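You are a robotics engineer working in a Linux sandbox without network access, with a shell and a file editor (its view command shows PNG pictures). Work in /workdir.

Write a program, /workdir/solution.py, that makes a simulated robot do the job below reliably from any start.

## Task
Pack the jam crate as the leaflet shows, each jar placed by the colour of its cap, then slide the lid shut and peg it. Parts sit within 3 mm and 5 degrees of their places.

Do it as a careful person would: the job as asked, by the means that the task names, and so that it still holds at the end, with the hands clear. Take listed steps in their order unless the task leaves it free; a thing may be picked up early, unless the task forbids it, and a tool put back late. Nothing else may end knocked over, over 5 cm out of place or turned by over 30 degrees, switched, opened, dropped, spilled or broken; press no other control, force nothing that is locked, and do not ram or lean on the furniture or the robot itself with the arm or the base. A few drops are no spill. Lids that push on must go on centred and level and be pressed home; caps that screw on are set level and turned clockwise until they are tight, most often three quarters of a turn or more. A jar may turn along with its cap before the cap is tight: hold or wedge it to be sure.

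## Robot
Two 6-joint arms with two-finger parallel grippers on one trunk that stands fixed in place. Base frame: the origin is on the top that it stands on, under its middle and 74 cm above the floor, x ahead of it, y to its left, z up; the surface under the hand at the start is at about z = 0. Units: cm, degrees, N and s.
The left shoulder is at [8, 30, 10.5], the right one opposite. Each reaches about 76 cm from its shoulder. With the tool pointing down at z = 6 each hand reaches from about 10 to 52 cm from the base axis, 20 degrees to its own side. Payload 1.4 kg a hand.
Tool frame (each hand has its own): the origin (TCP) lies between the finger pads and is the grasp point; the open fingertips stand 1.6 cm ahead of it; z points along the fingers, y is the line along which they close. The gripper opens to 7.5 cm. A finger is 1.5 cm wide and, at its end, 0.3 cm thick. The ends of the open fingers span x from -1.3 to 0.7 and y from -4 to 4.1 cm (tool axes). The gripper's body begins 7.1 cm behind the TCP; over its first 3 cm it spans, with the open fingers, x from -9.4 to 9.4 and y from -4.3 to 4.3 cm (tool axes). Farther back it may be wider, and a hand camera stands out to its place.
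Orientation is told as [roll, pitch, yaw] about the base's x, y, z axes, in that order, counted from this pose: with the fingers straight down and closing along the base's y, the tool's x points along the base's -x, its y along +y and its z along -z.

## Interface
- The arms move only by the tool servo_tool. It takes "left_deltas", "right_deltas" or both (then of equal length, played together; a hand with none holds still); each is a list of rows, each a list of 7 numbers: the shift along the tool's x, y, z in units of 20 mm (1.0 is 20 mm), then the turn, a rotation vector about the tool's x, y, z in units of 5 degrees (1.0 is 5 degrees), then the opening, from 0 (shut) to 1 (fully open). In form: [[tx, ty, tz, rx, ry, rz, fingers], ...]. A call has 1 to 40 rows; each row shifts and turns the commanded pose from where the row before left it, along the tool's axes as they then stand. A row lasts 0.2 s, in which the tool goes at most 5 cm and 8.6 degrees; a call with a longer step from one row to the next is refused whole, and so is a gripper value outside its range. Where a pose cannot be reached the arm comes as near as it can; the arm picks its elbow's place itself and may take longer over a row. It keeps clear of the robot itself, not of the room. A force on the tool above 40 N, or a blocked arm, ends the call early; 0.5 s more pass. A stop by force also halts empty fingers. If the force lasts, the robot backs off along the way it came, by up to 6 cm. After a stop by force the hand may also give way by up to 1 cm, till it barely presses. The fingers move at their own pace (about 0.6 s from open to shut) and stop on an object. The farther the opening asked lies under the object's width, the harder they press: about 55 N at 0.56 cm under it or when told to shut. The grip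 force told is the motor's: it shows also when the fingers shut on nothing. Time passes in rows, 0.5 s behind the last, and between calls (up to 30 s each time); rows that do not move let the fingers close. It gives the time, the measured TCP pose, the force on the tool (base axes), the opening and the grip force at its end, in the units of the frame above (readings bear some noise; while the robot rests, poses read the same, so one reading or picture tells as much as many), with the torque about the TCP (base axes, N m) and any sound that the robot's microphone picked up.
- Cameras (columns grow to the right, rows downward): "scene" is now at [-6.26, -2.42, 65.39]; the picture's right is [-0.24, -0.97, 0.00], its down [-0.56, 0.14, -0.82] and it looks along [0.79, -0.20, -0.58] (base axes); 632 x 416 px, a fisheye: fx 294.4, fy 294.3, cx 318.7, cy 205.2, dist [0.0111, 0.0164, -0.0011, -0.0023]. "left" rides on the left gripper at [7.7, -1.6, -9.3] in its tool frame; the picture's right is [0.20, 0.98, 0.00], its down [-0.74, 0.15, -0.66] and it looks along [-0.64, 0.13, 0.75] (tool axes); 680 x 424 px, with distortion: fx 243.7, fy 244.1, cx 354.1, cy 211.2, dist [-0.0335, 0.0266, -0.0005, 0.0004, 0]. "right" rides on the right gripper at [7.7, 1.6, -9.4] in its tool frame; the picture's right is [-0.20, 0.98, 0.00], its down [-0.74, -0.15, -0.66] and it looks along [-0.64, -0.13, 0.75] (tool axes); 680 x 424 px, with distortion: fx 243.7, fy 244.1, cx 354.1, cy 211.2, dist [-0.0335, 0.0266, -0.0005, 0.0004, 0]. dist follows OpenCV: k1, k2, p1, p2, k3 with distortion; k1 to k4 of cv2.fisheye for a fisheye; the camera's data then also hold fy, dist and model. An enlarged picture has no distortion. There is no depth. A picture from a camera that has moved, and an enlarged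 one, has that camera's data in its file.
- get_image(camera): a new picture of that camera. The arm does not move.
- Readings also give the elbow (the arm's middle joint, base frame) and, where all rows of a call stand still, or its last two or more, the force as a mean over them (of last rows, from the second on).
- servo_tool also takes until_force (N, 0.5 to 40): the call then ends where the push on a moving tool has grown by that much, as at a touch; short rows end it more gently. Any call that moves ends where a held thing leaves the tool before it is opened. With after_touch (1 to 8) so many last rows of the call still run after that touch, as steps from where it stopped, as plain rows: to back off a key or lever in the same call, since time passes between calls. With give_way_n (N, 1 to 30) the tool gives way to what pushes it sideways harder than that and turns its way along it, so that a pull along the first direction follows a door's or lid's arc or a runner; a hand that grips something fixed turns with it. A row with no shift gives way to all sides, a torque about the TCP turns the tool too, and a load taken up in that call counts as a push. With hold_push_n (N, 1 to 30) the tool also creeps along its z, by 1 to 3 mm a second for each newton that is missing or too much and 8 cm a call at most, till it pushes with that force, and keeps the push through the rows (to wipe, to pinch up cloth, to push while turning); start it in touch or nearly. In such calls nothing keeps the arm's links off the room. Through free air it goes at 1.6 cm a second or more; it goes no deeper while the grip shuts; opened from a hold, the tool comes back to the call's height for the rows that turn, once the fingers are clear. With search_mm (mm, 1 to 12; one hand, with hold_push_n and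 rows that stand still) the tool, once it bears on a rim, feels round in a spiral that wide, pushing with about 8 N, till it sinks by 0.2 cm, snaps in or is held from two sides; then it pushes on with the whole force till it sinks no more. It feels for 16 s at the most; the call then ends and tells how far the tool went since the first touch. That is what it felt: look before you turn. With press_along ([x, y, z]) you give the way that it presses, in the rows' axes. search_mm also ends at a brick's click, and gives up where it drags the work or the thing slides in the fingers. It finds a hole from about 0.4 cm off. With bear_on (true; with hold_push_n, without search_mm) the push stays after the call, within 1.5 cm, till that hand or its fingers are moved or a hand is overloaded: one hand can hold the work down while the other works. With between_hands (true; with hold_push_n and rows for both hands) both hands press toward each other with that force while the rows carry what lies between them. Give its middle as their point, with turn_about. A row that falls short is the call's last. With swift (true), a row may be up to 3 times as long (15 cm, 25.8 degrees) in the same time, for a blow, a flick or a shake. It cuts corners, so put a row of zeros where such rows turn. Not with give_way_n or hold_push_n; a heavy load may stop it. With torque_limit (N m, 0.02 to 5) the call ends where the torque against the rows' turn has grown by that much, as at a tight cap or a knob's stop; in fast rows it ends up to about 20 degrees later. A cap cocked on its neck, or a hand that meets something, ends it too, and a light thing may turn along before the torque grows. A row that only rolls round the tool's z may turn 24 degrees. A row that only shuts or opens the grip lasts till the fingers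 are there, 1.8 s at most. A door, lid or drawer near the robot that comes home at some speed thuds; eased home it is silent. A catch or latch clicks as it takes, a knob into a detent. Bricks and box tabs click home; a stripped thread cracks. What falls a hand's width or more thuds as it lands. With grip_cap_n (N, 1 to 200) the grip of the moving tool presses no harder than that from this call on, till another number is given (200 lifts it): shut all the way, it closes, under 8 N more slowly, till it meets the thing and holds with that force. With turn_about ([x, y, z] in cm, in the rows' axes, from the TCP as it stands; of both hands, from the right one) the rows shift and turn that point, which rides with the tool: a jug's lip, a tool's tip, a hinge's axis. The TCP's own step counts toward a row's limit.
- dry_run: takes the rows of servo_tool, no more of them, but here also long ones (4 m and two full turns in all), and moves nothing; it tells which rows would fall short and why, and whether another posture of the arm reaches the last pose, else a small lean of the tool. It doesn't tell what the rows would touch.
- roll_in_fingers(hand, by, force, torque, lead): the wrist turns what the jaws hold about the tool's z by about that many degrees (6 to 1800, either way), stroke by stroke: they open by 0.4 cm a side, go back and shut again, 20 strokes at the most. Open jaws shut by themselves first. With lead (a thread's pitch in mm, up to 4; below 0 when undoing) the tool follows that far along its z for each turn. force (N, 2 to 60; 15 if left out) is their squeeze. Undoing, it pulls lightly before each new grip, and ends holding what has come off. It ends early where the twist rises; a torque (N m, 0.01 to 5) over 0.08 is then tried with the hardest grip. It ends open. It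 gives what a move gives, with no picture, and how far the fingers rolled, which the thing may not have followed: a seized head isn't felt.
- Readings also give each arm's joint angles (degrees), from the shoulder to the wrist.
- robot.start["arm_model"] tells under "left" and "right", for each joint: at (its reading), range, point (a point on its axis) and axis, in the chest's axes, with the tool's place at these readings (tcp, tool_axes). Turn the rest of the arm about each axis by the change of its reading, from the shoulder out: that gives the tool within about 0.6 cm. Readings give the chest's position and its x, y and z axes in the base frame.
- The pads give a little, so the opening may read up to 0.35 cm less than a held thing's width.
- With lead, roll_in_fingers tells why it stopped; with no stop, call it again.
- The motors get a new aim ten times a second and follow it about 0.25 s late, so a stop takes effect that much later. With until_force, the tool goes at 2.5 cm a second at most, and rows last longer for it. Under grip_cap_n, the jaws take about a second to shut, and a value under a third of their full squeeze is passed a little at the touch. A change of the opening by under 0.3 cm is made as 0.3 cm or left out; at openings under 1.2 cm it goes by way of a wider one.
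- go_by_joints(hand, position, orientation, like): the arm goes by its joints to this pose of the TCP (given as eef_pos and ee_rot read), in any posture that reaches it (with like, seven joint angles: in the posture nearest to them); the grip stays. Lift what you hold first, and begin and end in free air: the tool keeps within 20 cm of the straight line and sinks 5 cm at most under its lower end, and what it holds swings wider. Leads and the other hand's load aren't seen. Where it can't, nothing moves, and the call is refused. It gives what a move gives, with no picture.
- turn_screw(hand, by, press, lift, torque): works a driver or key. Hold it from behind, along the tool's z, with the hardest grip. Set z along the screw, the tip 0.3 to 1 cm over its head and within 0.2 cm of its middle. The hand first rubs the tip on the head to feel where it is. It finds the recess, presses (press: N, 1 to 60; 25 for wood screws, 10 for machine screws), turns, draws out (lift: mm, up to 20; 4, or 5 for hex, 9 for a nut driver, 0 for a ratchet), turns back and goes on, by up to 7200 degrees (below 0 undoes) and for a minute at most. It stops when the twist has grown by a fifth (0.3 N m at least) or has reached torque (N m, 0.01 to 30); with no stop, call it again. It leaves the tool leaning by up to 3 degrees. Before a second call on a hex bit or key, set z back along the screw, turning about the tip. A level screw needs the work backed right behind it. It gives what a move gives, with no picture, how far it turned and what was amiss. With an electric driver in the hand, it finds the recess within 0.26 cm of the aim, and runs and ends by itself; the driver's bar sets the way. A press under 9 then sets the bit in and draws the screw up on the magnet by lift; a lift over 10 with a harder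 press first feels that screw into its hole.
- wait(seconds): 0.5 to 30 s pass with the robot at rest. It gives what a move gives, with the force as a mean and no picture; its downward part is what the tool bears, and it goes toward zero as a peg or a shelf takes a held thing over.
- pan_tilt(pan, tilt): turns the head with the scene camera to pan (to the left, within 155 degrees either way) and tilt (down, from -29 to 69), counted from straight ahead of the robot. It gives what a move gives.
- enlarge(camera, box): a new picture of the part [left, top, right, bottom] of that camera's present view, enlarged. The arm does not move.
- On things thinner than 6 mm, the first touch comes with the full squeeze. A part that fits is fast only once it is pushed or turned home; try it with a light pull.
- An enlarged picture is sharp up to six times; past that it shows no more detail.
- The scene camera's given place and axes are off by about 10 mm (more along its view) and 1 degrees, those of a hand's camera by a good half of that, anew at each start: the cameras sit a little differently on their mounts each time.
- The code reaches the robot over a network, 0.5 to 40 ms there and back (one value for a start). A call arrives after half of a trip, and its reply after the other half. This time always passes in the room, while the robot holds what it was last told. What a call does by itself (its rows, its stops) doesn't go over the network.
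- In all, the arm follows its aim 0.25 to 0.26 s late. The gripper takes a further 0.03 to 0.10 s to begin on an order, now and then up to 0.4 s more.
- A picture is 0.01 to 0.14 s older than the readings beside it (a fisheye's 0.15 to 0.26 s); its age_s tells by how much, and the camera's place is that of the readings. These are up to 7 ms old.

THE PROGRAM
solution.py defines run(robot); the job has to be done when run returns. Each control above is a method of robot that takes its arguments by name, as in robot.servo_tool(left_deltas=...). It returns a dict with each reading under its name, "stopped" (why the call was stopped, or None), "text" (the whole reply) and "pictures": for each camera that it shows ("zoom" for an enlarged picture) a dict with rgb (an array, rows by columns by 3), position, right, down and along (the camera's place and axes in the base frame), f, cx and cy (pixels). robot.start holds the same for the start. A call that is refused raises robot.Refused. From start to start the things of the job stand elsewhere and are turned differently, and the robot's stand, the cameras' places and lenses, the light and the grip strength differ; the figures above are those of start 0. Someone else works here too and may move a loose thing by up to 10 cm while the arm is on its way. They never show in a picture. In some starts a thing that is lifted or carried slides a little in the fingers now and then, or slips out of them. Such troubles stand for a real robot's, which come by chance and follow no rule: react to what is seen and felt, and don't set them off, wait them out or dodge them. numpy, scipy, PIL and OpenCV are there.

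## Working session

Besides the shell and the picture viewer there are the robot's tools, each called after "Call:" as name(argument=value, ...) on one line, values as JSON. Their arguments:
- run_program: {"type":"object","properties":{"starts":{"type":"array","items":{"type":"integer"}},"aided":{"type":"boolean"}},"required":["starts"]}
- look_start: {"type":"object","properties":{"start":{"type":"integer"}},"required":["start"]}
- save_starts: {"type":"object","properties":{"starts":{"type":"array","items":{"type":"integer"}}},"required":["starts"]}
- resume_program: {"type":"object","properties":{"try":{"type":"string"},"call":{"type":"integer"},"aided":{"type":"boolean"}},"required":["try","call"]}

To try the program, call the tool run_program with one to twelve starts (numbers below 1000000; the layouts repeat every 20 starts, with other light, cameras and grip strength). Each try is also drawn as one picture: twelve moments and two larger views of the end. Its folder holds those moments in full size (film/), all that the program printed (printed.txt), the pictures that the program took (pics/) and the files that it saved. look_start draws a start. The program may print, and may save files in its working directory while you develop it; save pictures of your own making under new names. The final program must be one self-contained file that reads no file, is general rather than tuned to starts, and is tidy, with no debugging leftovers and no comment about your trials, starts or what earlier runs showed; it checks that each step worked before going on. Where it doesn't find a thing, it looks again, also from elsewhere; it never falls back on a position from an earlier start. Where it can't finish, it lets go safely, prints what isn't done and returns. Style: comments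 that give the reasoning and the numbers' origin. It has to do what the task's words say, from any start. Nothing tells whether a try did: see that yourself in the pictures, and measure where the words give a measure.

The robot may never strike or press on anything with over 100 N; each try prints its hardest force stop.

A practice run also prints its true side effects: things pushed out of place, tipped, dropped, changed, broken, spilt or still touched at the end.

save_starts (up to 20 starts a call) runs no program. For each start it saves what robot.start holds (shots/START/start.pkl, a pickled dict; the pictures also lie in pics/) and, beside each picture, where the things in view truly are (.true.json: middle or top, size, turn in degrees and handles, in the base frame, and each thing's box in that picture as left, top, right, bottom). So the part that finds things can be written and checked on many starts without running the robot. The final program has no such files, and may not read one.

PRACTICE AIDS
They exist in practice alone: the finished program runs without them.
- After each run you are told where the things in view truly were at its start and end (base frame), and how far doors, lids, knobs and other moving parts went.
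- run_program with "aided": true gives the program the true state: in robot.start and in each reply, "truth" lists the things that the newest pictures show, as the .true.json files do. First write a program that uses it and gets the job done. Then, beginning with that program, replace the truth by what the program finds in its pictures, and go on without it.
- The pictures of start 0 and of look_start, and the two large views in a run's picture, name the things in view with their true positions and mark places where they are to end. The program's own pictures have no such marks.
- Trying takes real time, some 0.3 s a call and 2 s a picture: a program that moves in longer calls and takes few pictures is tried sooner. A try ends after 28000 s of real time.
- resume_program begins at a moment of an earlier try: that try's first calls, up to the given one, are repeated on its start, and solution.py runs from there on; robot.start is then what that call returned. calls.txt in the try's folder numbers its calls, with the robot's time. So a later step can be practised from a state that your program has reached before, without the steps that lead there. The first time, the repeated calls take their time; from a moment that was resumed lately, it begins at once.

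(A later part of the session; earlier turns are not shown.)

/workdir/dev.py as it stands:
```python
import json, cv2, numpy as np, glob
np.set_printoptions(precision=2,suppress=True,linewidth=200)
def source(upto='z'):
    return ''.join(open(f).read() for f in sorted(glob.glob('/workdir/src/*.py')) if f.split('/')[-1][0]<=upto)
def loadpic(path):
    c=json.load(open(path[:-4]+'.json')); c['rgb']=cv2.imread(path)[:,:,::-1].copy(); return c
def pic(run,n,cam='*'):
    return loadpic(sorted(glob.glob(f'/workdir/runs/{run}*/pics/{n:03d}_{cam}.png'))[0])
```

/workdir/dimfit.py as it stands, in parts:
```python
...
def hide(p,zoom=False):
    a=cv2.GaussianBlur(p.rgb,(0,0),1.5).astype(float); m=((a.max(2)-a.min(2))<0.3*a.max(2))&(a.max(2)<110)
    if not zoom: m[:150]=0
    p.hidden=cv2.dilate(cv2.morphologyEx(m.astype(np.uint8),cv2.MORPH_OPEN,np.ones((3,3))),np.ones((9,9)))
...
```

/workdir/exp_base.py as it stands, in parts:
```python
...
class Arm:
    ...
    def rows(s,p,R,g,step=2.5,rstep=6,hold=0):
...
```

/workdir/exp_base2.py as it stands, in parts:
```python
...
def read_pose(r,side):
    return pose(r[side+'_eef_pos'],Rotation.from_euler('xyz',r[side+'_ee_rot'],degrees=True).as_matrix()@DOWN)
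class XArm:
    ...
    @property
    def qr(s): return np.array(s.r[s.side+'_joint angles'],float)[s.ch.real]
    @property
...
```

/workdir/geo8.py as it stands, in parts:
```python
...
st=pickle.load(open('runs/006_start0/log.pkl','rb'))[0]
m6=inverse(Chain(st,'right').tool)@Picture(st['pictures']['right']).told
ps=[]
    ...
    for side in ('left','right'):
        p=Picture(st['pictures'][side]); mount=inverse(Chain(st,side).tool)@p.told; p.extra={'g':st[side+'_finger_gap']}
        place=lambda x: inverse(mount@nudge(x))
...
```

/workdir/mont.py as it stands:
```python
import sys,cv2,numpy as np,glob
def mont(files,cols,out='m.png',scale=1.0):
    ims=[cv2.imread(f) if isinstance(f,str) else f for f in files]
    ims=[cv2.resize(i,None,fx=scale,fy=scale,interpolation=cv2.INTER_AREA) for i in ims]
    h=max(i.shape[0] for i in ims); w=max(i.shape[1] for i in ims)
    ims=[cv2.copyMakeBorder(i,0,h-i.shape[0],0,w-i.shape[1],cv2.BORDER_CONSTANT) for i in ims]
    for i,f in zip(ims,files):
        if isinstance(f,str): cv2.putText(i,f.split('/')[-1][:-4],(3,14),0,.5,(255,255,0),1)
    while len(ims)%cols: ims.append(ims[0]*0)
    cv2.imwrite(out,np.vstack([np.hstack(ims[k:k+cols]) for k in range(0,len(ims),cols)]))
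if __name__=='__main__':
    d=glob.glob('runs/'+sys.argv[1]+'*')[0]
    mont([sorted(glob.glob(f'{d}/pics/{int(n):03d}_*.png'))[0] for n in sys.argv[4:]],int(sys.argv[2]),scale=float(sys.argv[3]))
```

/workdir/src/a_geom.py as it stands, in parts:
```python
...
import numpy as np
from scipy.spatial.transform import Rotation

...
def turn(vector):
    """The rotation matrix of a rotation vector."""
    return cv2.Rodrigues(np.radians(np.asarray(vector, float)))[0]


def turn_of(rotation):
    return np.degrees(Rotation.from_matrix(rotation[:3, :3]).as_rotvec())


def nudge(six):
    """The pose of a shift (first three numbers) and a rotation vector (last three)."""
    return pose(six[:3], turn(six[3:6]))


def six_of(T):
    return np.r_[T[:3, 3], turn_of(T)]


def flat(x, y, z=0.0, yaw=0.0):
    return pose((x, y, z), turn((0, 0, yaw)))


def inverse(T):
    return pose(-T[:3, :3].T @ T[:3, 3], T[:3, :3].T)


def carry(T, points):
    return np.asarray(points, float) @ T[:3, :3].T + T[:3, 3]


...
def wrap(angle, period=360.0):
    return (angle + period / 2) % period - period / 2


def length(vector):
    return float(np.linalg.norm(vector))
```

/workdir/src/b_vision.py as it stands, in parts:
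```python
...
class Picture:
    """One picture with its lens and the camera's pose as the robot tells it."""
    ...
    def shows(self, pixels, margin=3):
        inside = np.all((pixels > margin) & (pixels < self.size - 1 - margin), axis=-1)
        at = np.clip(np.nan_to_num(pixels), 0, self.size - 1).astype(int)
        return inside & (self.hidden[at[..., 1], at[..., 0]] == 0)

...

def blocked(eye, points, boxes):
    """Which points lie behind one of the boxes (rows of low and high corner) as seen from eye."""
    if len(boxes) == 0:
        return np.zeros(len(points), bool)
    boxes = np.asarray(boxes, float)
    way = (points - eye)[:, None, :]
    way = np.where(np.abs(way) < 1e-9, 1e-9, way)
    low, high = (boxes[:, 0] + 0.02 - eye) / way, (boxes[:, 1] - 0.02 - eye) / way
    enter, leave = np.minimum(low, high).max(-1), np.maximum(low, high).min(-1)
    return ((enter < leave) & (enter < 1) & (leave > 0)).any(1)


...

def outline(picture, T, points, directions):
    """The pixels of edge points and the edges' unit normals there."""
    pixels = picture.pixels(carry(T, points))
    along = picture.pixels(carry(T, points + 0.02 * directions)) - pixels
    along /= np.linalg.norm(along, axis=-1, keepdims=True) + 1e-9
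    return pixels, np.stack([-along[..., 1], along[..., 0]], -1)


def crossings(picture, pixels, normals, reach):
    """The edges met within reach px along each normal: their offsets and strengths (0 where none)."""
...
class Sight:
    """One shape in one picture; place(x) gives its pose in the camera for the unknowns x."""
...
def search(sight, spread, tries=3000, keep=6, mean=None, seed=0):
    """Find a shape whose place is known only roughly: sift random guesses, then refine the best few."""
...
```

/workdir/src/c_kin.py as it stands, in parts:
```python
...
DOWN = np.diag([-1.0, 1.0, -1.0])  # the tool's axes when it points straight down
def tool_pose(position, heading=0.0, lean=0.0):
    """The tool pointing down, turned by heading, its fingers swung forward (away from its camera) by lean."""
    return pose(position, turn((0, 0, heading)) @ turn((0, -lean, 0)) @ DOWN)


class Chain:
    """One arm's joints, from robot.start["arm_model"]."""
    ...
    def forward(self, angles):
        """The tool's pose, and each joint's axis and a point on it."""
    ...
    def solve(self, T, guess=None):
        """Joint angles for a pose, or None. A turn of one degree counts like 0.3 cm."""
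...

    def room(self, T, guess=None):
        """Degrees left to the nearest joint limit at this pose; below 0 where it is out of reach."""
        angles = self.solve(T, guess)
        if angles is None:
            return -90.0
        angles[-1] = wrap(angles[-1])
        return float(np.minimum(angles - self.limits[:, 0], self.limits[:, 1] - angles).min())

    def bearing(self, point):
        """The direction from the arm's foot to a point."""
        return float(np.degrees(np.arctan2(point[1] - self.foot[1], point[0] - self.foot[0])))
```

View /workdir/m.png

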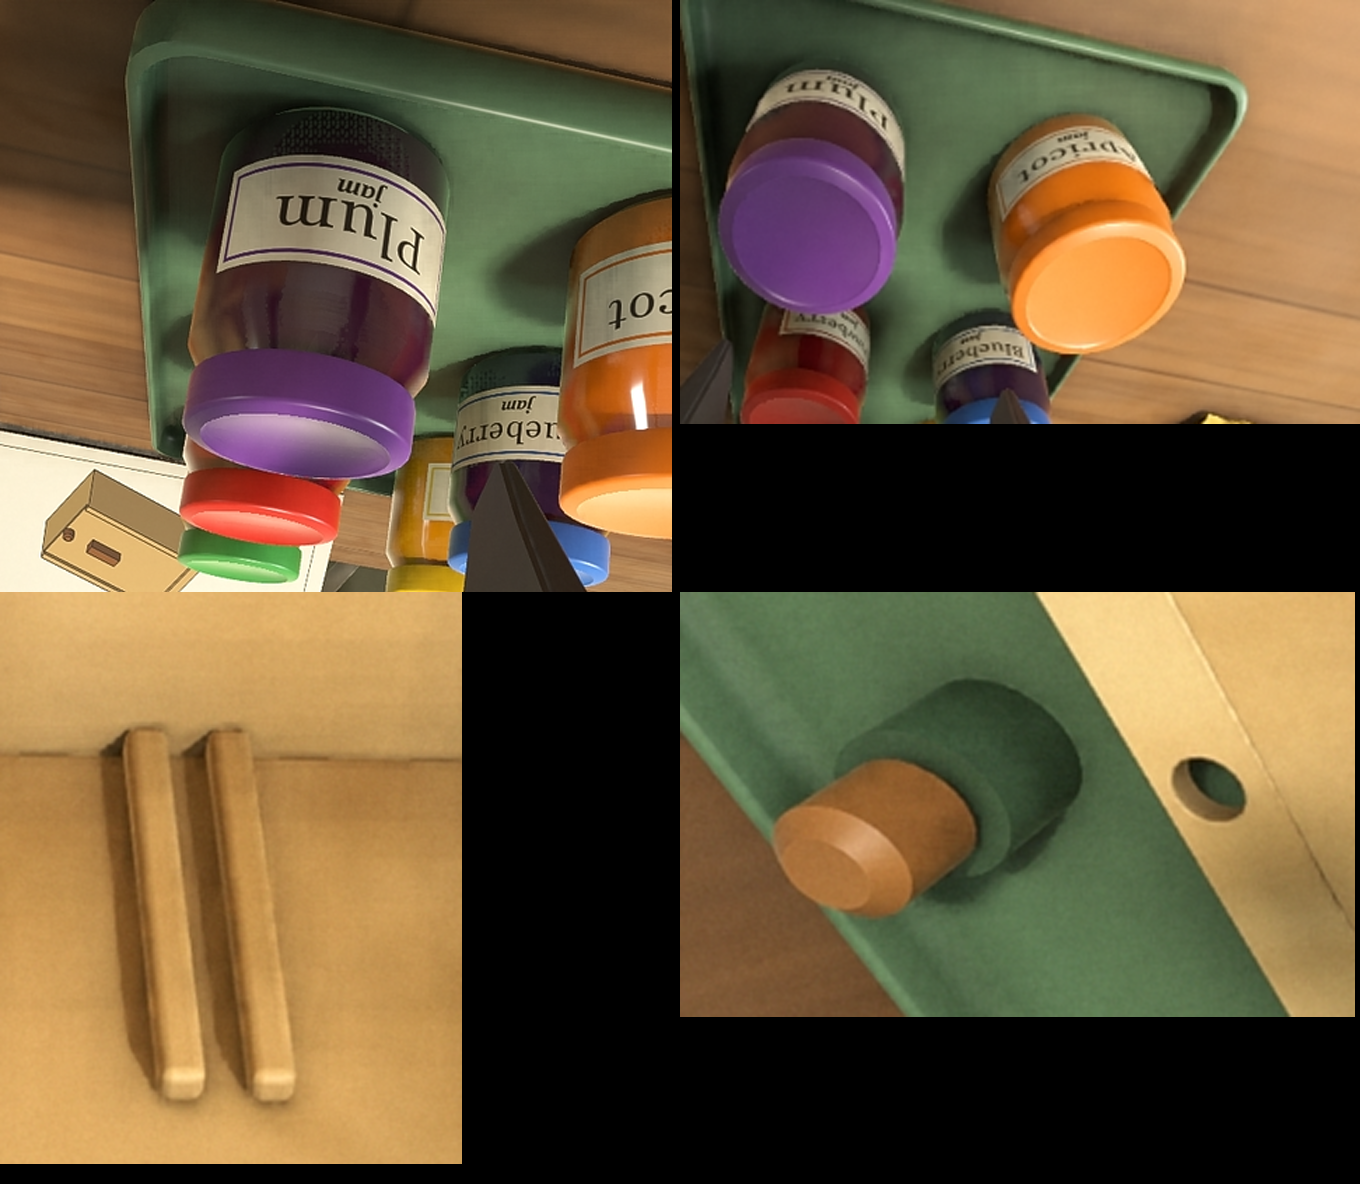

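```bash
cd /workdir && mkdir -p old && cp -r src old/src1 && python3 - <<'EOF'
s=open('src/b_vision.py').read()
a=s.index('def blocked('); b=s.index('def outline(')
new='''def hull(corners):
    """A convex solid as the planes of its faces: rows [normal, offset], below 0 inside."""
    return np.unique(ConvexHull(np.asarray(corners, float)).equations.round(5), axis=0)


class Shape:
    """A rigid thing: lines that show as edges, and convex solids that hide what lies behind them.

    drums are upright cylinders (radius, foot, top) about the z axis, whose flanks show as edges too.
    """

    def __init__(self, lines, solids=(), drums=()):
        self.lines = [np.array(line, float) for line in lines]
        self.drums = list(drums)
        faces = [hull(corners) for corners in solids]
        most = max([len(f) for f in faces], default=1)
        self.faces = np.array([np.resize(f, (most, 4)) for f in faces]).reshape(-1, most, 4)
        self.corners = np.vstack(self.lines + [np.array(corners, float) for corners in solids])
        self.dots = self.dotted(self.lines)

    @staticmethod
    def dotted(lines):
        """Points 0.4 mm apart along the lines, with their directions and the number of their line."""
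        dots = []
        for number, line in enumerate(lines):
            for a, b in zip(line, line[1:]):
                count = max(1, int(length(b - a) / 0.04))
                points = a + np.outer((np.arange(count) + 0.5) / count, b - a)
                dots.append(np.c_[points, np.tile([*(b - a) / length(b - a), number], (count, 1))])
        return np.vstack(dots) if dots else np.zeros((0, 7))

    def flanks(self, eye):
        lines = []
        for radius, foot, top in self.drums:
            if length(eye[:2]) > 1.05 * radius:
                for sign in (1, -1):
                    angle = np.arctan2(eye[1], eye[0]) + sign * np.arccos(radius / length(eye[:2]))
                    lines.append(np.array([(radius * np.cos(angle), radius * np.sin(angle), z) for z in (foot, top)]))
        return self.dotted(lines) + [0, 0, 0, 0, 0, 0, len(self.lines)]

    def hides(self, eye, points, margin):
        """Which points lie behind the solids, grown by margin, as seen from eye."""
        if len(self.faces) == 0 or len(points) == 0:
            return np.zeros(len(points), bool)
        room = margin - self.faces[..., 3] - self.faces[..., :3] @ eye
        rate = np.tensordot(points - eye, self.faces[..., :3], (1, 2)) + 1e-12
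        meet = room / rate
        enter, leave = np.where(rate < 0, meet, -np.inf).max(-1), np.where(rate > 0, meet, np.inf).min(-1)
        return ((enter < leave) & (enter < 1) & (leave > 0)).any(1)

    def samples(self, picture, T, spacing, screens=()):
        """Points about spacing px apart on the edges that show, with their directions and line numbers.

        screens are other things that may stand in front, as (shape, pose in the camera, margin).
        """
        eye = inverse(T)[:3, 3]
        dots = np.vstack([self.dots, self.flanks(eye)])
        seen = carry(T, dots[:, :3])
        pixels = picture.pixels(seen)
        step = np.linalg.norm(np.diff(pixels, axis=0, prepend=pixels[:1]), axis=1)
        step[np.diff(dots[:, 6], prepend=-1) != 0] = 0
        cell = np.cumsum(np.minimum(step, spacing)) // spacing
        keep = (np.diff(cell, prepend=0) > 0) & (seen[:, 2] > 1.5) & picture.shows(pixels)
        keep[keep] = ~self.hides(eye, dots[keep, :3], -0.02)
        for shape, S, margin in screens:
            back = inverse(S)
            keep[keep] = ~shape.hides(back[:3, 3], carry(back, seen[keep]), margin)
        return dots[keep, :3], dots[keep, 3:6], dots[keep, 6].astype(int)


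'''
s=s[:a]+new+s[b:]
open('src/b_vision.py','w').write(s)
g=open('src/a_geom.py').read().replace("from scipy.spatial.transform","from scipy.optimize import linear_sum_assignment\nfrom scipy.spatial import ConvexHull\nfrom scipy.spatial.transform")
open('src/a_geom.py','w').write(g)
EOF
cat > src/d_shapes.py <<'EOF'


# ---------------------------------------------------------------- the things' shapes
# The sizes are measured on the parts. Each thing's origin is the middle of its foot.


def block(x0, x1, y0, y1, z0, z1):
    return [(x, y, z) for x in (x0, x1) for y in (y0, y1) for z in (z0, z1)]


def sides(corners):
    return list(zip(corners, corners[1:] + corners[:1]))


def rectangle(x0, x1, y0, y1, z):
    return [(x0, y0, z), (x1, y0, z), (x1, y1, z), (x0, y1, z)]


def block_edges(x0, x1, y0, y1, z0, z1):
    foot, top = rectangle(x0, x1, y0, y1, z0), rectangle(x0, x1, y0, y1, z1)
    return sides(foot) + sides(top) + list(zip(foot, top))


def ring(radius, z, x=0.0, count=32):
    return [(x + radius * np.cos(a), radius * np.sin(a), z) for a in np.linspace(0, 2 * np.pi, count + 1)]


def drum(radius, foot, top):
    return ring(radius, foot, count=12) + ring(radius, top, count=12)


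# The crate's +x end is the open one: its wall stops at the sill, under the lips that form the lid's groove.
CRATE_X, CRATE_Y, RIM = 10.5, 7.05, 8.97
INNER_X, INNER_Y, FLOOR = 9.1, 6.06, 0.6
SILL, LIP = 7.83, 8.45
GUIDE_TOP = 5.0
PEG_X = 9.8
CELL_X, CELL_Y, NOTCH_X = 6.1, 3.1, 3.05
DIVIDER_TALL, DIVIDER_THICK = 5.2, 0.3
LID_X, LID_Y, LID_THICK, LID_HOLE_X = 9.75, 6.4, 0.5, 9.05
HANDLE = (0.25, 5.25, -0.78, 0.78, LID_THICK, 2.3)
JAR_RADIUS, JAR_TALL, CAP_RADIUS, CAP_FOOT = 2.7, 6.8, 2.35, 5.6
PEG_TALL, PEG_RADIUS, HEAD_RADIUS, HEAD_FOOT = 3.7, 0.4, 0.8, 2.1
TRAY_FLOOR = 0.4


def crate_shape():
    X, Y, x, y = CRATE_X, CRATE_Y, INNER_X, INNER_Y
    lines = sides(rectangle(-X, X, -Y, Y, 0)) + sides(rectangle(-x, x, -y, y, FLOOR)) + [ring(0.45, SILL, PEG_X)]
    lines += [((-X, -Y, RIM), (-X, Y, RIM)), ((-x, -y, RIM), (-x, y, RIM)),
              ((X, -y, SILL), (X, y, SILL)), ((x, -y, SILL), (x, y, SILL))]
    for s in (1, -1):
        lines += [((-X, s * Y, RIM), (X, s * Y, RIM)), ((-x, s * y, RIM), (X, s * y, RIM)),
                  ((X, s * y, RIM), (X, s * Y, RIM)), ((-x, s * y, LIP), (X, s * y, LIP)),
                  ((-x, s * y, SILL), (x, s * y, SILL))]
        lines += [((end * X, s * Y, 0), (end * X, s * Y, RIM)) for end in (1, -1)]
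        lines += [((end * x, s * y, FLOOR), (end * x, s * y, SILL)) for end in (1, -1)]
    return Shape(lines, [block(-X, X, -Y, Y, 0, FLOOR), block(-X, X, y, Y, 0, RIM), block(-X, X, -Y, -y, 0, RIM),
                         block(-X, -x, -Y, Y, 0, RIM), block(x, X, -Y, Y, 0, SILL)])


def divider_shape(half, cuts, cut_foot, cut_top):
    """A plate in the x-z plane with cuts 0.4 wide; its corners are bevelled by 0.35."""
    t, tall, lines = DIVIDER_THICK / 2, DIVIDER_TALL, []
    for y in (t, -t):
        for z in (0, tall):
            open_here = cuts if z in (cut_foot, cut_top) else ()
            stops = [0.35 - half] + [x + s for x in open_here for s in (-0.5, 0.5)] + [half - 0.35]
            lines += [((a, y, z), (b, y, z)) for a, b in zip(stops[::2], stops[1::2])]
        lines += [((x, y, 0.35), (x, y, tall - 0.35)) for x in (half, -half)]
        lines += [((x + s, y, cut_foot + 0.3), (x + s, y, cut_top - 0.3)) for x in cuts for s in (0.2, -0.2)]
    return Shape(lines, [block(-half, half, -t, t, 0, tall)])


def lid_shape():
    """The nose, at -x, is narrowed by 0.4 a side over 0.8."""
    def edge(z):
        return [(LID_X, LID_Y, z), (0.8 - LID_X, LID_Y, z), (-LID_X, LID_Y - 0.4, z),
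                (-LID_X, 0.4 - LID_Y, z), (0.8 - LID_X, -LID_Y, z), (LID_X, -LID_Y, z)]
    return Shape(sides(edge(0)) + sides(edge(LID_THICK)) + block_edges(*HANDLE) + [ring(0.45, LID_THICK, LID_HOLE_X)],
                 [edge(0) + edge(LID_THICK), block(*HANDLE)])


def jar_shape():
    drums = [(JAR_RADIUS, 0.3, 4.6), (CAP_RADIUS, CAP_FOOT, JAR_TALL - 0.1)]
    return Shape([ring(CAP_RADIUS, JAR_TALL - 0.1), ring(CAP_RADIUS, CAP_FOOT), ring(JAR_RADIUS, 0.2)],
                 [drum(JAR_RADIUS, 0.2, 4.8), drum(CAP_RADIUS, 4.8, JAR_TALL - 0.1)], drums)


def peg_shape():
    drums = [(PEG_RADIUS, 0.3, HEAD_FOOT), (HEAD_RADIUS, HEAD_FOOT, PEG_TALL - 0.3)]
    return Shape([ring(HEAD_RADIUS, PEG_TALL - 0.3), ring(0.5, PEG_TALL), ring(HEAD_RADIUS, HEAD_FOOT),
                  ring(PEG_RADIUS, 0.1)], [drum(*drums[0]), drum(*drums[1]) + ring(0.5, PEG_TALL, count=12)], drums)


def finger_shape(gap):
    """Both fingers in the tool's frame: wedges, straight on the camera's side and flaring on the far one."""
    lines, solids = [], [block(-9.4, 2.0, -7, 7, -14, -7.1)]
    for s in (1, -1):
        far = [(x, s * (gap / 2 + 0.045 * (1.6 - z)), z)
               for x, z in ((-0.36, 1.6), (-1.49, 0.6), (-2.55, -0.6), (-3.77, -2.1), (-4.95, -3.5))]
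        near = [(0.7 + 0.008 * (1.6 - z), s * (gap / 2 + thick), z)
                for thick, z in ((0.276, 1.6), (0.457, 0.6), (0.648, -0.6), (0.896, -1.5), (1.312, -2.5), (1.8, -3.7))]
        tip = (0.7, s * gap / 2, 1.6)
        lines += list(zip(far, far[1:])) + list(zip(near, near[1:])) + [(tip, far[0]), (tip, near[0])]
        root = [(x, s * (gap / 2 + y), -7.1) for x in (0.8, -8.5) for y in (0.2, 3.2)]
        for part in (near[:4] + far[:4], near[3:] + far[3:] + root):
            solids.append(part + [(x, s * gap / 2, z) for x, _, z in part if x > 0] +
                          [(x, y + 0.25 * s, z) for x, y, z in part if x < 0])
    return Shape(lines, solids)
EOF
cat > viz.py <<'EOF'
from dev import *
def overlay(p,items,screens=(),scale=1,im=None,color=(255,0,0)):
    im=cv2.resize(p.rgb[:,:,::-1].copy(),None,fx=scale,fy=scale,interpolation=cv2.INTER_CUBIC) if im is None else im
    for S,T in items:
        P,_,_=S.samples(p,T,4,screens)
        for u in (p.pixels(P@T[:3,:3].T+T[:3,3])+.5)*scale-.5: cv2.circle(im,(int(round(u[0])),int(round(u[1]))),1 if scale>1 else 0,color,-1)
    return im
EOF
cat > f1.py <<'EOF'
from dev import *
exec(source('d'))
from viz import overlay
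from mont import mont
import time
pos=[(23.1,21.7),(22.7,30.5),(31.9,22.1),(31.5,30.9),(40.7,22.5),(40.3,31.2)]
def jars(d):
    # all six jars as one shape, parameters d
    return [(Shape([ring(d['cr'],d['ct']),ring(d['cr'],d['cf']),ring(d['br'],d['bf'])],[drum(d['br'],d['bf'],4.8),drum(d['cr'],4.8,d['ct'])],[(d['br'],.3,4.5),(d['cr'],d['cf'],d['ct'])]),flat(x,y,.4)) for x,y in pos]
D=dict(cr=2.35,ct=6.7,cf=5.6,br=2.7,bf=.2); keys=list(D)
out=[]
views=[(Picture(pic('005_start3',82)),Picture(pic('005_start3',83))),(Picture(pic('005_start3',87)),)]
from dimfit import hide
exec(source('d'))
X=[]
for v in views:
    p=v[0]; hide(p); J=jars(D)
    both=Shape([carry(T,l) for S,T in J[:2] for l in S.lines],[carry(T,s) for S,T in J[:2] for s in (drum(2.7,.2,4.8),drum(2.35,4.8,6.7))])
    place=lambda x: inverse(p.told@nudge(x))
    x,c,sup=max((search(Sight(p,both,place),np.diag([1.]*3+[2.5]*3)**2,seed=s) for s in range(4)),key=lambda t:t[2][0]); print(x,sup); X.append(x)
for reach in (6,4,3,2,2,2):
    J=jars(D); rows=[];rhs=[];ws=[]; n=len(keys)
    for g,v in enumerate(views):
        for p in v:
            z=max(1,p.focus[0]/400); cam=inverse(p.told@nudge(X[g]))
            for j,(S,T) in enumerate(J[:4]):
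                scr=[(S2,cam@T2,.1) for k,(S2,T2) in enumerate(J) if k!=j]
                P,Dr,num=S.samples(p,cam@T,4,scr)
                if len(P)==0: continue
                u,nr=outline(p,cam@T,P,Dr); off,st=crossings(p,u,nr,reach*z)
                like=np.minimum(st/.05,1.5)*np.exp(-.5*(off/(.5*reach*z))**2); b=like.argmax(1); r=np.arange(len(b))
                rad=P*[1,1,0]/np.linalg.norm(P[:,:2],axis=1)[:,None]; up=np.array([0,0,1.]); iscap=P[:,2]>5
                dP=[rad*iscap[:,None],up*(num==0)[:,None],up*(num==1)[:,None],0*rad,up*(num==2)[:,None]]
                A=np.zeros((len(P),n+12))
                for i in range(n): A[:,i]=((p.pixels(carry(cam@T,P+1e-3*dP[i]))-u)*nr).sum(1)/1e-3
                for i in range(6): A[:,n+6*g+i]=((p.pixels(carry(inverse(p.told@nudge(X[g]+1e-3*np.eye(6)[i]))@T,P))-u)*nr).sum(1)/1e-3
                rows.append(A/z**.5); rhs.append(off[r,b]/z**.5); ws.append(np.minimum(like[r,b],1))
    A=np.vstack(rows); y=np.concatenate(rhs); w=np.concatenate(ws); ww=w
    for k in range(6):
        H=A.T@(A*ww[:,None])+np.eye(A.shape[1]); x=np.linalg.solve(H,A.T@(ww*y)); res=y-A@x; ww=w/(1+(res/max(.5,reach/4))**2)**2
    for i,k in enumerate(keys): D[k]+=x[i]
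    for g in range(2): X[g]=X[g]+x[n+6*g:n+6*g+6]
print(D,X)
J=jars(D)
for g,v in enumerate(views):
    p=v[-1]; cam=inverse(p.told@nudge(X[g])); out.append(overlay(p,[(S,cam@T) for S,T in J],[(S,cam@T,-.05) for S,T in J],2,color=(255,255,0)))
mont([out[0][:,400:],out[1][:600,500:1200]],2)
EOF
python3 f1.py
```

```text
[ 0.54  0.71 -0.67  1.12 -1.03 -1.7 ] (0.9509455222988257, 98)
[ 0.65  0.08 -0.3  -0.63 -0.58 -0.86] (0.7905378174997847, 185)
{'cr': np.float64(2.5191207206411144), 'ct': np.float64(6.916421483468544), 'cf': np.float64(5.8120801329490765), 'br': np.float64(2.7), 'bf': np.float64(0.4894629236494008)} [array([ 0.07, -0.06, -0.8 , -1.59, -0.03, -1.46]), array([ 0.34, -0.31, -0.66, -2.35,  0.14, -0.62])]
```

View /workdir/m.png

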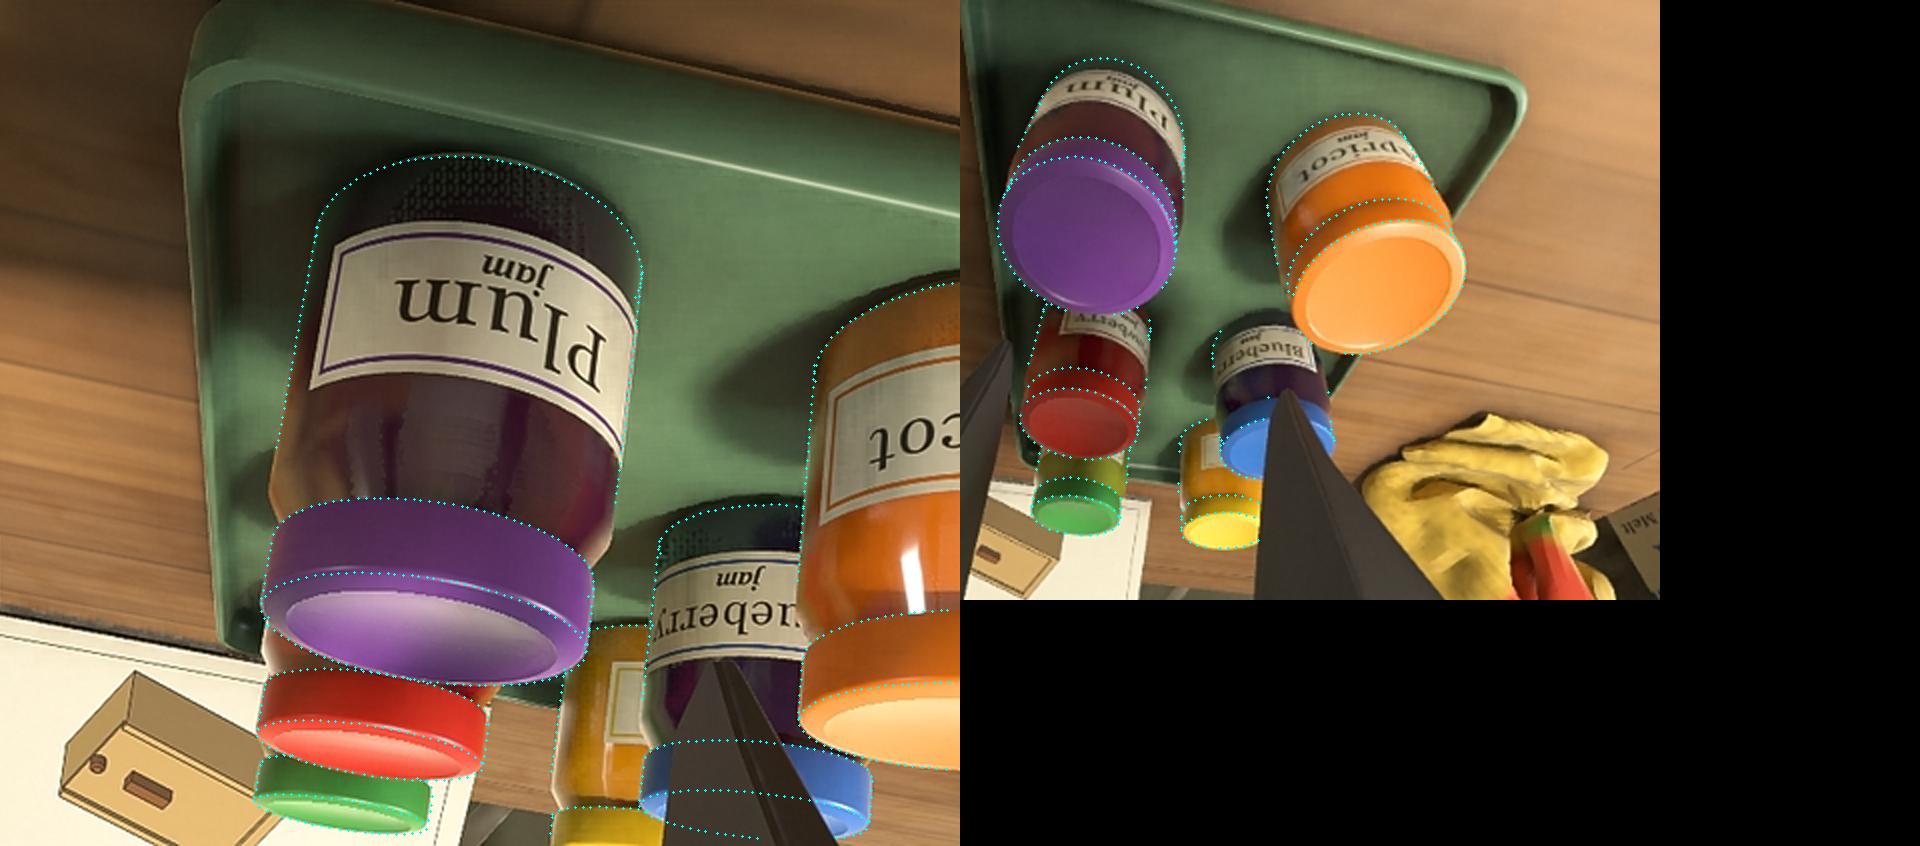

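```bash
cd /workdir && sed -i 's/JAR_RADIUS, JAR_TALL, CAP_RADIUS, CAP_FOOT = 2.7, 6.8, 2.35, 5.6/JAR_RADIUS, JAR_TALL, CAP_RADIUS, CAP_FOOT = 2.7, 6.8, 2.5, 5.6/; s/ring(JAR_RADIUS, 0.2)\]/ring(JAR_RADIUS, 0.25)]/' src/d_shapes.py && cat >> src/d_shapes.py <<'EOF'


def tray_shape(x, y, tall):
    """The straight parts of a tray's rim; its corners are rounded over 2 cm."""
    lines = []
    for inset, z in ((0, tall - 0.1), (0.4, tall - 0.1), (0, 0.1)):
        lines += [((2 - x, s * (y - inset), z), (x - 2, s * (y - inset), z)) for s in (1, -1)]
        lines += [((s * (x - inset), 2 - y, z), (s * (x - inset), y - 2, z)) for s in (1, -1)]
    return Shape(lines, [block(-x, x, -y, y, 0, TRAY_FLOOR), block(-x, x, y - 0.4, y, 0, tall - 0.1),
                         block(-x, x, -y, 0.4 - y, 0, tall - 0.1), block(x - 0.4, x, -y, y, 0, tall - 0.1),
                         block(-x, 0.4 - x, -y, y, 0, tall - 0.1)])
EOF
cat > src/e_belief.py <<'EOF'


# ---------------------------------------------------------------- what the robot believes


class Belief:
    """One Kalman filter over all small errors: those of the cameras, of the arms and of the things' poses.

    The readings are some degrees off, so every picture also serves to calibrate the arm that took it.
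    """

    def __init__(self):
        self.x, self.spread = np.zeros(0), np.zeros((0, 0))

    def add(self, sigmas):
        part = len(self.x) + np.arange(len(sigmas))
        self.x, self.spread = np.pad(self.x, (0, len(part))), np.pad(self.spread, (0, len(part)))
        self.fade(part, 0.0, sigmas)
        return part

    def fade(self, part, keep, sigmas):
        """Forget all but the share keep of what is known about these unknowns."""
        self.x[part] *= keep
        self.spread[part] *= keep
        self.spread[:, part] *= keep
        self.loosen(part, np.sqrt(1 - keep**2) * np.asarray(sigmas, float))

    def loosen(self, part, sigmas):
        self.spread[part, part] += np.square(sigmas)

    def slopes(self, function, parts):
        here = function(self.x)
        slopes = np.zeros((len(here), len(self.x)))
        for i in np.unique(parts):
            x = self.x.copy()
            x[i] += 0.01
            slopes[:, i] = (function(x) - here) / 0.01
        return slopes

    def learn(self, slopes, stiffness, pull):
        """Take in a measurement in information form, which may leave some directions unmeasured."""
        link = self.spread @ slopes.T
        gain = link @ np.linalg.inv(np.eye(len(pull)) + stiffness @ slopes @ link)
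        self.x = self.x + gain @ pull
        self.spread = self.spread - gain @ stiffness @ link.T
        self.spread = (self.spread + self.spread.T) / 2

    def assume(self, function, parts, sigmas):
        """Take in that function(x) is zero within sigmas."""
        stiffness = np.diag(1 / np.square(sigmas))
        self.learn(self.slopes(function, parts), stiffness, -stiffness @ function(self.x))


class Frame:
    """A pose that is known up to a small error and rides on a parent (None: on the table)."""

    def __init__(self, belief, parent=None, rest=None, sigmas=(0,) * 6):
        self.belief, self.parent, self.rest = belief, parent, rest
        self.own = belief.add(sigmas)

    @property
    def parts(self):
        return self.own if self.parent is None else np.r_[self.own, self.parent.parts]

    def pose(self, x=None):
        x = self.belief.x if x is None else x
        T = self.rest @ nudge(x[self.own])
        return T if self.parent is None else self.parent.pose(x) @ T

    def seen_from(self, other, x=None):
        return self.pose(x) if other is None else inverse(other.pose(x)) @ self.pose(x)

    def linked(self, other):
        """The pose as seen from the other frame, and how it changes with the unknowns."""
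        T = self.seen_from(other)
        back = inverse(T)
        parts = self.parts if other is None else np.r_[self.parts, other.parts]
        return T, self.belief.slopes(lambda x: six_of(back @ self.seen_from(other, x)), parts)

    def put(self, parent, T, sigmas):
        self.parent, self.rest = parent, T
        self.belief.fade(self.own, 0.0, sigmas)

    def loosen(self, sigmas):
        self.belief.loosen(self.own, sigmas)

    def hang_on(self, parent):
        """Ride on another parent from now on, with all that is known so far."""
        self.rest, slopes = self.linked(parent)
        change = np.eye(len(self.belief.x))
        change[self.own] = slopes
        self.belief.spread = change @ self.belief.spread @ change.T
        self.belief.x[self.own] = 0
        self.parent = parent

    def assume(self, other, miss, sigmas):
        """Take in that miss(pose as seen from other) is zero within sigmas."""
        parts = self.parts if other is None else np.r_[self.parts, other.parts]
        self.belief.assume(lambda x: np.array(miss(self.seen_from(other, x)), float), parts, sigmas)


class Thing(Frame):
    def __init__(self, belief, name, shape):
        super().__init__(belief)
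        self.name, self.shape = name, shape


# Bevels and shading shift the edges that a picture shows by about 0.3 mm, however sharp it is.
FIT_FLOOR = np.diag(np.square([0.03, 0.03, 0.03, 0.12, 0.12, 0.12]))


class Fit:
    """A thing's pose in one picture; accept() hands it to the belief.

    leeway (six sigmas) lets the thing have moved; share tells how much of its outline was found.
    """

    def __init__(self, thing, camera, picture, screens, leeway=(0,) * 6):
        self.thing, self.leeway = thing, leeway
        T, self.slopes = thing.linked(camera)
        self.prior = self.slopes @ thing.belief.spread @ self.slopes.T + np.diag(np.square(leeway)) + FIT_FLOOR
        sight = Sight(picture, thing.shape, lambda x: T @ nudge(x), lambda x: screens)
        self.shift, self.spread, (self.share, self.count) = search(sight, self.prior)
        self.oddness = float(self.shift @ np.linalg.solve(self.prior, self.shift))
        self.pose = T @ nudge(self.shift)

    def accept(self):
        self.thing.loosen(self.leeway)
        sharp = np.linalg.inv(self.spread)
        stiffness = sharp - np.linalg.inv(self.prior)
        blunt = np.linalg.inv(np.eye(6) + stiffness @ FIT_FLOOR)
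        self.thing.belief.learn(self.slopes, blunt @ stiffness, blunt @ sharp @ self.shift)
EOF
cat > src/f_arm.py <<'EOF'


# ---------------------------------------------------------------- moving an arm

FULL_GAP = 7.5


class Trouble(Exception):
    """A step did not work as planned."""


class Arm:
    """One arm. Its poses are true ones, as far as the belief knows the errors of its readings."""

    # The unexplained rest of the arm's error; it is a new one after some 8 cm of travel.
    SLACK = [0.08] * 3 + [0.15] * 3

    def __init__(self, robot, belief, side):
        self.robot, self.belief, self.side = robot, belief, side
        self.chain = Chain(robot.start, side)
        self.base, self.tip = belief.add([0.6] * 3 + [0.5] * 3), belief.add([0.25] * 3 + [0.2] * 3)
        self.offsets, self.sag, self.slack = belief.add([1.7] * 6), belief.add([0.6] * 6), belief.add(self.SLACK)
        self.parts = np.r_[self.base, self.tip, self.offsets, self.sag, self.slack]
        # Each joint comes to rest at its aim + bias - friction * direction (degrees); both are learnt.
        self.lag = np.array([[0.0, 0.38]] * 6)
        self.lag_spread = np.array([np.diag([0.3, 0.15]) ** 2] * 6)
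        self.angles, self.opening, self.held = None, 1.0, None
        self.read(robot.start)
        self.aim, self.aim_known = self.reading, False
        self.mount = inverse(self.reading) @ Picture(robot.start["pictures"][side]).told
        self.camera = Frame(belief, self, self.mount, [0.35, 0.4, 0.75, 0.2, 0.2, 0.3])
        self.fingers = Thing(belief, "fingers", None)
        self.fingers.put(self, np.eye(4), (0,) * 6)

    def read(self, reply):
        side = self.side
        turned = Rotation.from_euler("xyz", reply[side + "_ee_rot"], degrees=True).as_matrix()
        self.gap = reply[side + "_finger_gap"]
        self.force = np.array(reply[side + "_force"], float)
        self.stand(pose(reply[side + "_eef_pos"], turned @ DOWN),
                   np.array(reply[side + "_joint angles"], float)[self.chain.real])

    def stand(self, reading, guess):
        if self.angles is not None:
            way = six_of(inverse(self.reading) @ reading)
            self.belief.fade(self.slack, np.exp(-length(way[:3]) / 8 - length(way[3:]) / 30), self.SLACK)
        angles = self.chain.solve(reading, guess)
        self.reading, self.angles = reading, guess if angles is None else angles

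    def pose_at(self, angles, x):
        """The true pose at these readings: the joints are off by constants and bend under the hand's weight."""
        T, axes, points = self.chain.forward(angles)
        lever = carry(T, (-3, 0, -14)) - points
        load = (axes[:, 1] * lever[:, 0] - axes[:, 0] * lever[:, 1]) / 10
        bent = self.chain.forward(angles + x[self.offsets] + x[self.sag] * load)[0]
        return nudge(x[self.base]) @ bent @ nudge(x[self.tip] + x[self.slack])

    def pose(self, x=None):
        return self.pose_at(self.angles, self.belief.x if x is None else x)

    def angles_for(self, T, guess=None):
        """The readings at which the tool truly has pose T, or None."""
        angles = self.chain.solve(T, self.chain.seed(T) if guess is None else guess)
        for _ in range(3):
            if angles is None:
                return None
            wanted = self.chain.forward(angles)[0] @ inverse(self.pose_at(angles, self.belief.x)) @ T
            angles = self.chain.solve(wanted, angles)
        return angles

    def room(self, T):
        """Degrees left to the nearest joint limit at pose T; below 0 where it is out of reach."""
        angles = self.angles_for(T)
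        return -90.0 if angles is None else self.chain.room(angles)

    def look(self):
        picture = Picture(self.robot.get_image(camera=self.side)["pictures"][self.side])
        self.stand(picture.told @ inverse(self.mount), self.angles)
        self.fingers.shape = finger_shape(self.gap)
        return picture

    def play(self, aims, **options):
        """Send the aims as rows. A call that ends early leaves the true aim unknown."""
        for first in range(0, len(aims), 40):
            rows = []
            for T in aims[first:first + 40]:
                step = six_of(inverse(self.aim) @ T)
                rows.append([*map(float, step[:3] / 2), *map(float, step[3:] / 5), self.opening])
                self.aim = T
            reply = self.robot.servo_tool(**{self.side + "_deltas": rows}, **options)
            self.read(reply)
            if reply["stopped"] or "short" in reply["text"].split("time:")[0]:
                self.aim, self.aim_known = self.reading, False
                raise Trouble(f"the {self.side} arm stopped: {reply['stopped'] or 'out of reach'}")

    def pin_aim(self):
        """In free air: set the aim outright, since rows only add to it."""
        if not self.aim_known:
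            turned = Rotation.from_matrix(self.reading[:3, :3] @ DOWN).as_euler("xyz", degrees=True)
            self.aim, self.aim_known = self.reading, True
            self.read(self.robot.go_by_joints(hand=self.side, position=self.reading[:3, 3].tolist(),
                                              orientation=turned.tolist()))

    def follow(self, path, learn=False):
        """Pass through rows of joint angles, each joint aimed ahead by its friction."""
        aims, ways, last = [], np.zeros(6), self.angles
        for angles in path:
            # A joint that has under 0.12 degrees to go is better left sticking where it is.
            moves = np.abs(angles - last) > 0.12
            ways, last = np.where(moves, np.sign(angles - last), ways), np.where(moves, angles, last)
            aimed = np.clip(angles - self.lag[:, 0] + self.lag[:, 1] * ways, *(self.chain.limits + [0.3, -0.3]).T)
            aims += between(aims[-1] if aims else self.aim, self.chain.forward(aimed)[0], 4.8, 8.3)
        travel = np.abs(path[-1] - self.angles)
        self.play(aims)
        if learn and self.aim_known:
            self.learn_lag(self.angles - aimed, ways, travel)

    def learn_lag(self, lags, ways, travel):
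        for j in range(6):
            self.lag_spread[j, 0, 0] += 0.03**2 + (0.004 * min(travel.max(), 30)) ** 2
            slope = np.array([1.0, -ways[j]])
            miss = lags[j] - slope @ self.lag[j]
            if travel[j] > 0.8 and abs(miss) < 1.5:
                gain = self.lag_spread[j] @ slope / (slope @ self.lag_spread[j] @ slope + 0.17**2)
                self.lag[j] += gain * miss
                self.lag_spread[j] -= np.outer(gain, slope @ self.lag_spread[j])

    def path_to(self, poses, angles=None):
        path, angles = [], self.angles if angles is None else angles
        for T in poses:
            angles = self.angles_for(T, angles)
            if angles is None or self.chain.room(angles) < -1.0:
                raise Trouble(f"the {self.side} arm does not reach {T[:3, 3].round(1)}")
            path.append(angles)
        return path

    def go(self, *poses, pace=1.5, learn=True):
        """Move along straight lines, pace cm a row."""
        stops = [self.pose(), *poses]
        self.follow(self.path_to([T for a, b in zip(stops, stops[1:]) for T in between(a, b, pace, 3 * pace)]), learn)

    def swing(self, T, pace=3.0):
        """Move far in free air. Going by the joints stays within their limits, which a straight line may not."""
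        self.pin_aim()
        goal = self.angles_for(T)
        if goal is None or self.chain.room(goal) < -1.0:
            raise Trouble(f"the {self.side} arm does not reach {T[:3, 3].round(1)}")
        poses = [self.chain.forward(self.angles + share * (goal - self.angles))[0] for share in np.linspace(0, 1, 6)]
        count = 1 + sum(len(between(a, b, pace / 5, pace / 2.2)) for a, b in zip(poses, poses[1:])) * 3 // 10
        shares = (1 - np.cos(np.linspace(0, np.pi, count + 1)[1:])) / 2
        self.follow([self.angles + share * (goal - self.angles) for share in shares], learn=True)

    def set_gap(self, gap, **options):
        self.opening = float(np.clip(gap / FULL_GAP, 0, 1))
        self.play([self.aim], **options)


def between(A, B, stride, swing):
    """Poses on the straight way from A to B, at most stride cm and swing degrees apart."""
    shift, spin = B[:3, 3] - A[:3, 3], turn_of(inverse(A) @ B)
    count = max(1, int(np.ceil(max(length(shift) / stride, length(spin) / swing))))
    return [pose(A[:3, 3] + shift * k / count, A[:3, :3] @ turn(spin * k / count)) for k in range(1, count + 1)]
EOF
python3 - <<'EOF'
s=open('/workdir/src/c_kin.py').read()
a=s.index('    def room(self'); b=s.index('    def bearing(')
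s=s[:a]+'''    def seed(self, T):
        """A first guess at the joint angles for a pose with the tool about down."""
        bearing = self.bearing(T[:3, 3])
        heading = np.degrees(np.arctan2(T[1, 1], T[0, 1])) - 90
        return np.array([bearing, *self.rest[1:5], wrap(bearing - heading)])

    def room(self, angles):
        """Degrees left to the nearest joint limit."""
        return float(np.minimum(angles - self.limits[:, 0], self.limits[:, 1] - angles).min())

'''+s[b:]
open('/workdir/src/c_kin.py','w').write(s)
EOF
grep -h -i -B1 -A1 "short" runs/00[2-6]*/printed.txt | head -12; python3 - <<'EOF'
from dev import *
import pickle
exec(source('f'))
st=pickle.load(open('shots/0/start.pkl','rb'))
ch=Chain(st,'right'); print(ch.limits.T, ch.rest, ch.points, ch.axes)
for T in (tool_pose((22,-8,19),60,15),tool_pose((22,0,12),90,15),tool_pose((44,-25,5),90,0),tool_pose((44,-25,5),-90,0)):
    print(ch.seed(T),ch.solve(T,ch.seed(T)))
EOF
```

```text
right_elbow: [19.69, -29.89, 34.09]
right hand out of reach, approached as far as the arm can: row 2 (row 2: joint 4 at its end (1 is at the shoulder); short by 1.5 cm and 0.0 degrees)
right joints allow a turn about the tool's z of: [120.0, -120.0]
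[[-148.  -88.    2.  -88.    2. -118.]
 [ 173.  118.  175.   88.  178.  118.]] [ 0.57 26.37 73.72 81.75 89.54  0.66] [[  6.01 -30.01   6.41]
 [  8.01 -29.99  10.5 ]
 [ 19.73 -29.87  34.16]
 [ 44.91 -29.62  35.77]
 [ 48.62 -29.58  28.25]
 [ 44.55 -29.6   24.85]] [[ 0.    0.    1.  ]
 [-0.01  1.    0.  ]
 [-0.01  1.    0.  ]
 [-0.01  1.    0.  ]
 [-1.   -0.01  0.03]
 [-0.03  0.01 -1.  ]]
[54.   26.37 73.72 81.75 89.54 -6.  ] [53.99 -2.44 91.33 76.19 88.45 -5.81]
[ 61.95  26.37  73.72  81.75  89.54 -28.05] [ 61.91  11.01  92.78  62.91  83.   -27.28]
[  7.51  26.37  73.72  81.75  89.54 -82.49] [ 13.91  27.97  86.74  65.29  90.   -76.09]
[ 7.51 26.37 73.72 81.75 89.54 97.51] [ 0.92 25.44 90.48 64.07 90.   90.92]
```

```bash
cd /workdir && sed -i 's/"short" in reply\["text"\].split("time:")\[0\]/"out of reach" in reply["text"]/' src/f_arm.py && cat > src/g_find.py <<'EOF'


# ---------------------------------------------------------------- finding things from the head


class Head:
    def __init__(self, robot, belief):
        self.robot = robot
        self.camera = Frame(belief, None, np.eye(4), [0.7, 0.7, 1.2, 0.7, 0.7, 0.7])
        self.wide = None

    def turn_to(self, pan, tilt):
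        self.robot.pan_tilt(pan=pan, tilt=tilt)
        self.robot.wait(seconds=0.5)
        self.wide = Picture(self.robot.get_image(camera="scene")["pictures"]["scene"])

    def look(self, centre, radius):
        """An enlarged picture of all that stands within radius of a place on the table."""
        around = np.array(ring(radius, 0) + ring(0.8 * radius, 9)) + [centre[0], centre[1], 0]
        pixels = self.wide.pixels(carry(inverse(self.wide.told), around))
        half = min(np.ptp(pixels, axis=0).max(), self.wide.size.min() - 2) / 2
        middle = np.clip((pixels.min(0) + pixels.max(0)) / 2, half, self.wide.size - 1 - half)
        box = [int(v) for v in (*(middle - half), *(middle + half))]
        picture = Picture(self.robot.enlarge(camera="scene", box=box)["pictures"]["zoom"])
        self.camera.rest = picture.told
        return picture
EOF
cat > e2.py <<'EOF'

import pickle
np.set_printoptions(precision=2,suppress=True,linewidth=200)
def run(robot):
    b=Belief(); R,L=Arm(robot,b,'right'),Arm(robot,b,'left'); H=Head(robot,b)
    for a,s in ((R,-1),(L,1)):
        p=Picture(robot.start['pictures'][a.side]); a.fingers.shape=finger_shape(a.gap)
        f=Fit(a.fingers,a.camera,p,()); f.accept(); print(a.side,f.share,f.count,b.x[a.camera.own])
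        a.swing(tool_pose((24,36*s,17),0,10))
    H.turn_to(0,58)
    H.look((32,0),45); H.look((30,3),24); H.look((33,-25),24); H.look((33,26),22)
    out=[]
    for T in (tool_pose((22,-8,19),60,15),tool_pose((22,-2,17),90,15),tool_pose((30,-25,14),0,10),tool_pose((38,-25,12),70,10),tool_pose((24,-2,17),0,15)):
        R.swing(T); e0=six_of(inverse(T)@R.pose()); p=R.look(); e1=six_of(inverse(T)@R.pose())
        es=[]
        for d in ((0,0,0),(0,0,-1),(0,0,-1.5),(.2,0,-1.5),(0,.2,-1.5),(0,0,-3)):
            W=pose(d)@T; R.go(W,pace=.6); es.append(R.pose()[:3,3]-W[:3,3])
        print(e0,e1-e0,*es)
        R.go(T)
    print(R.lag.T)
EOF
cat src/*.py e2.py > solution.py
```

```text
(no output)
```

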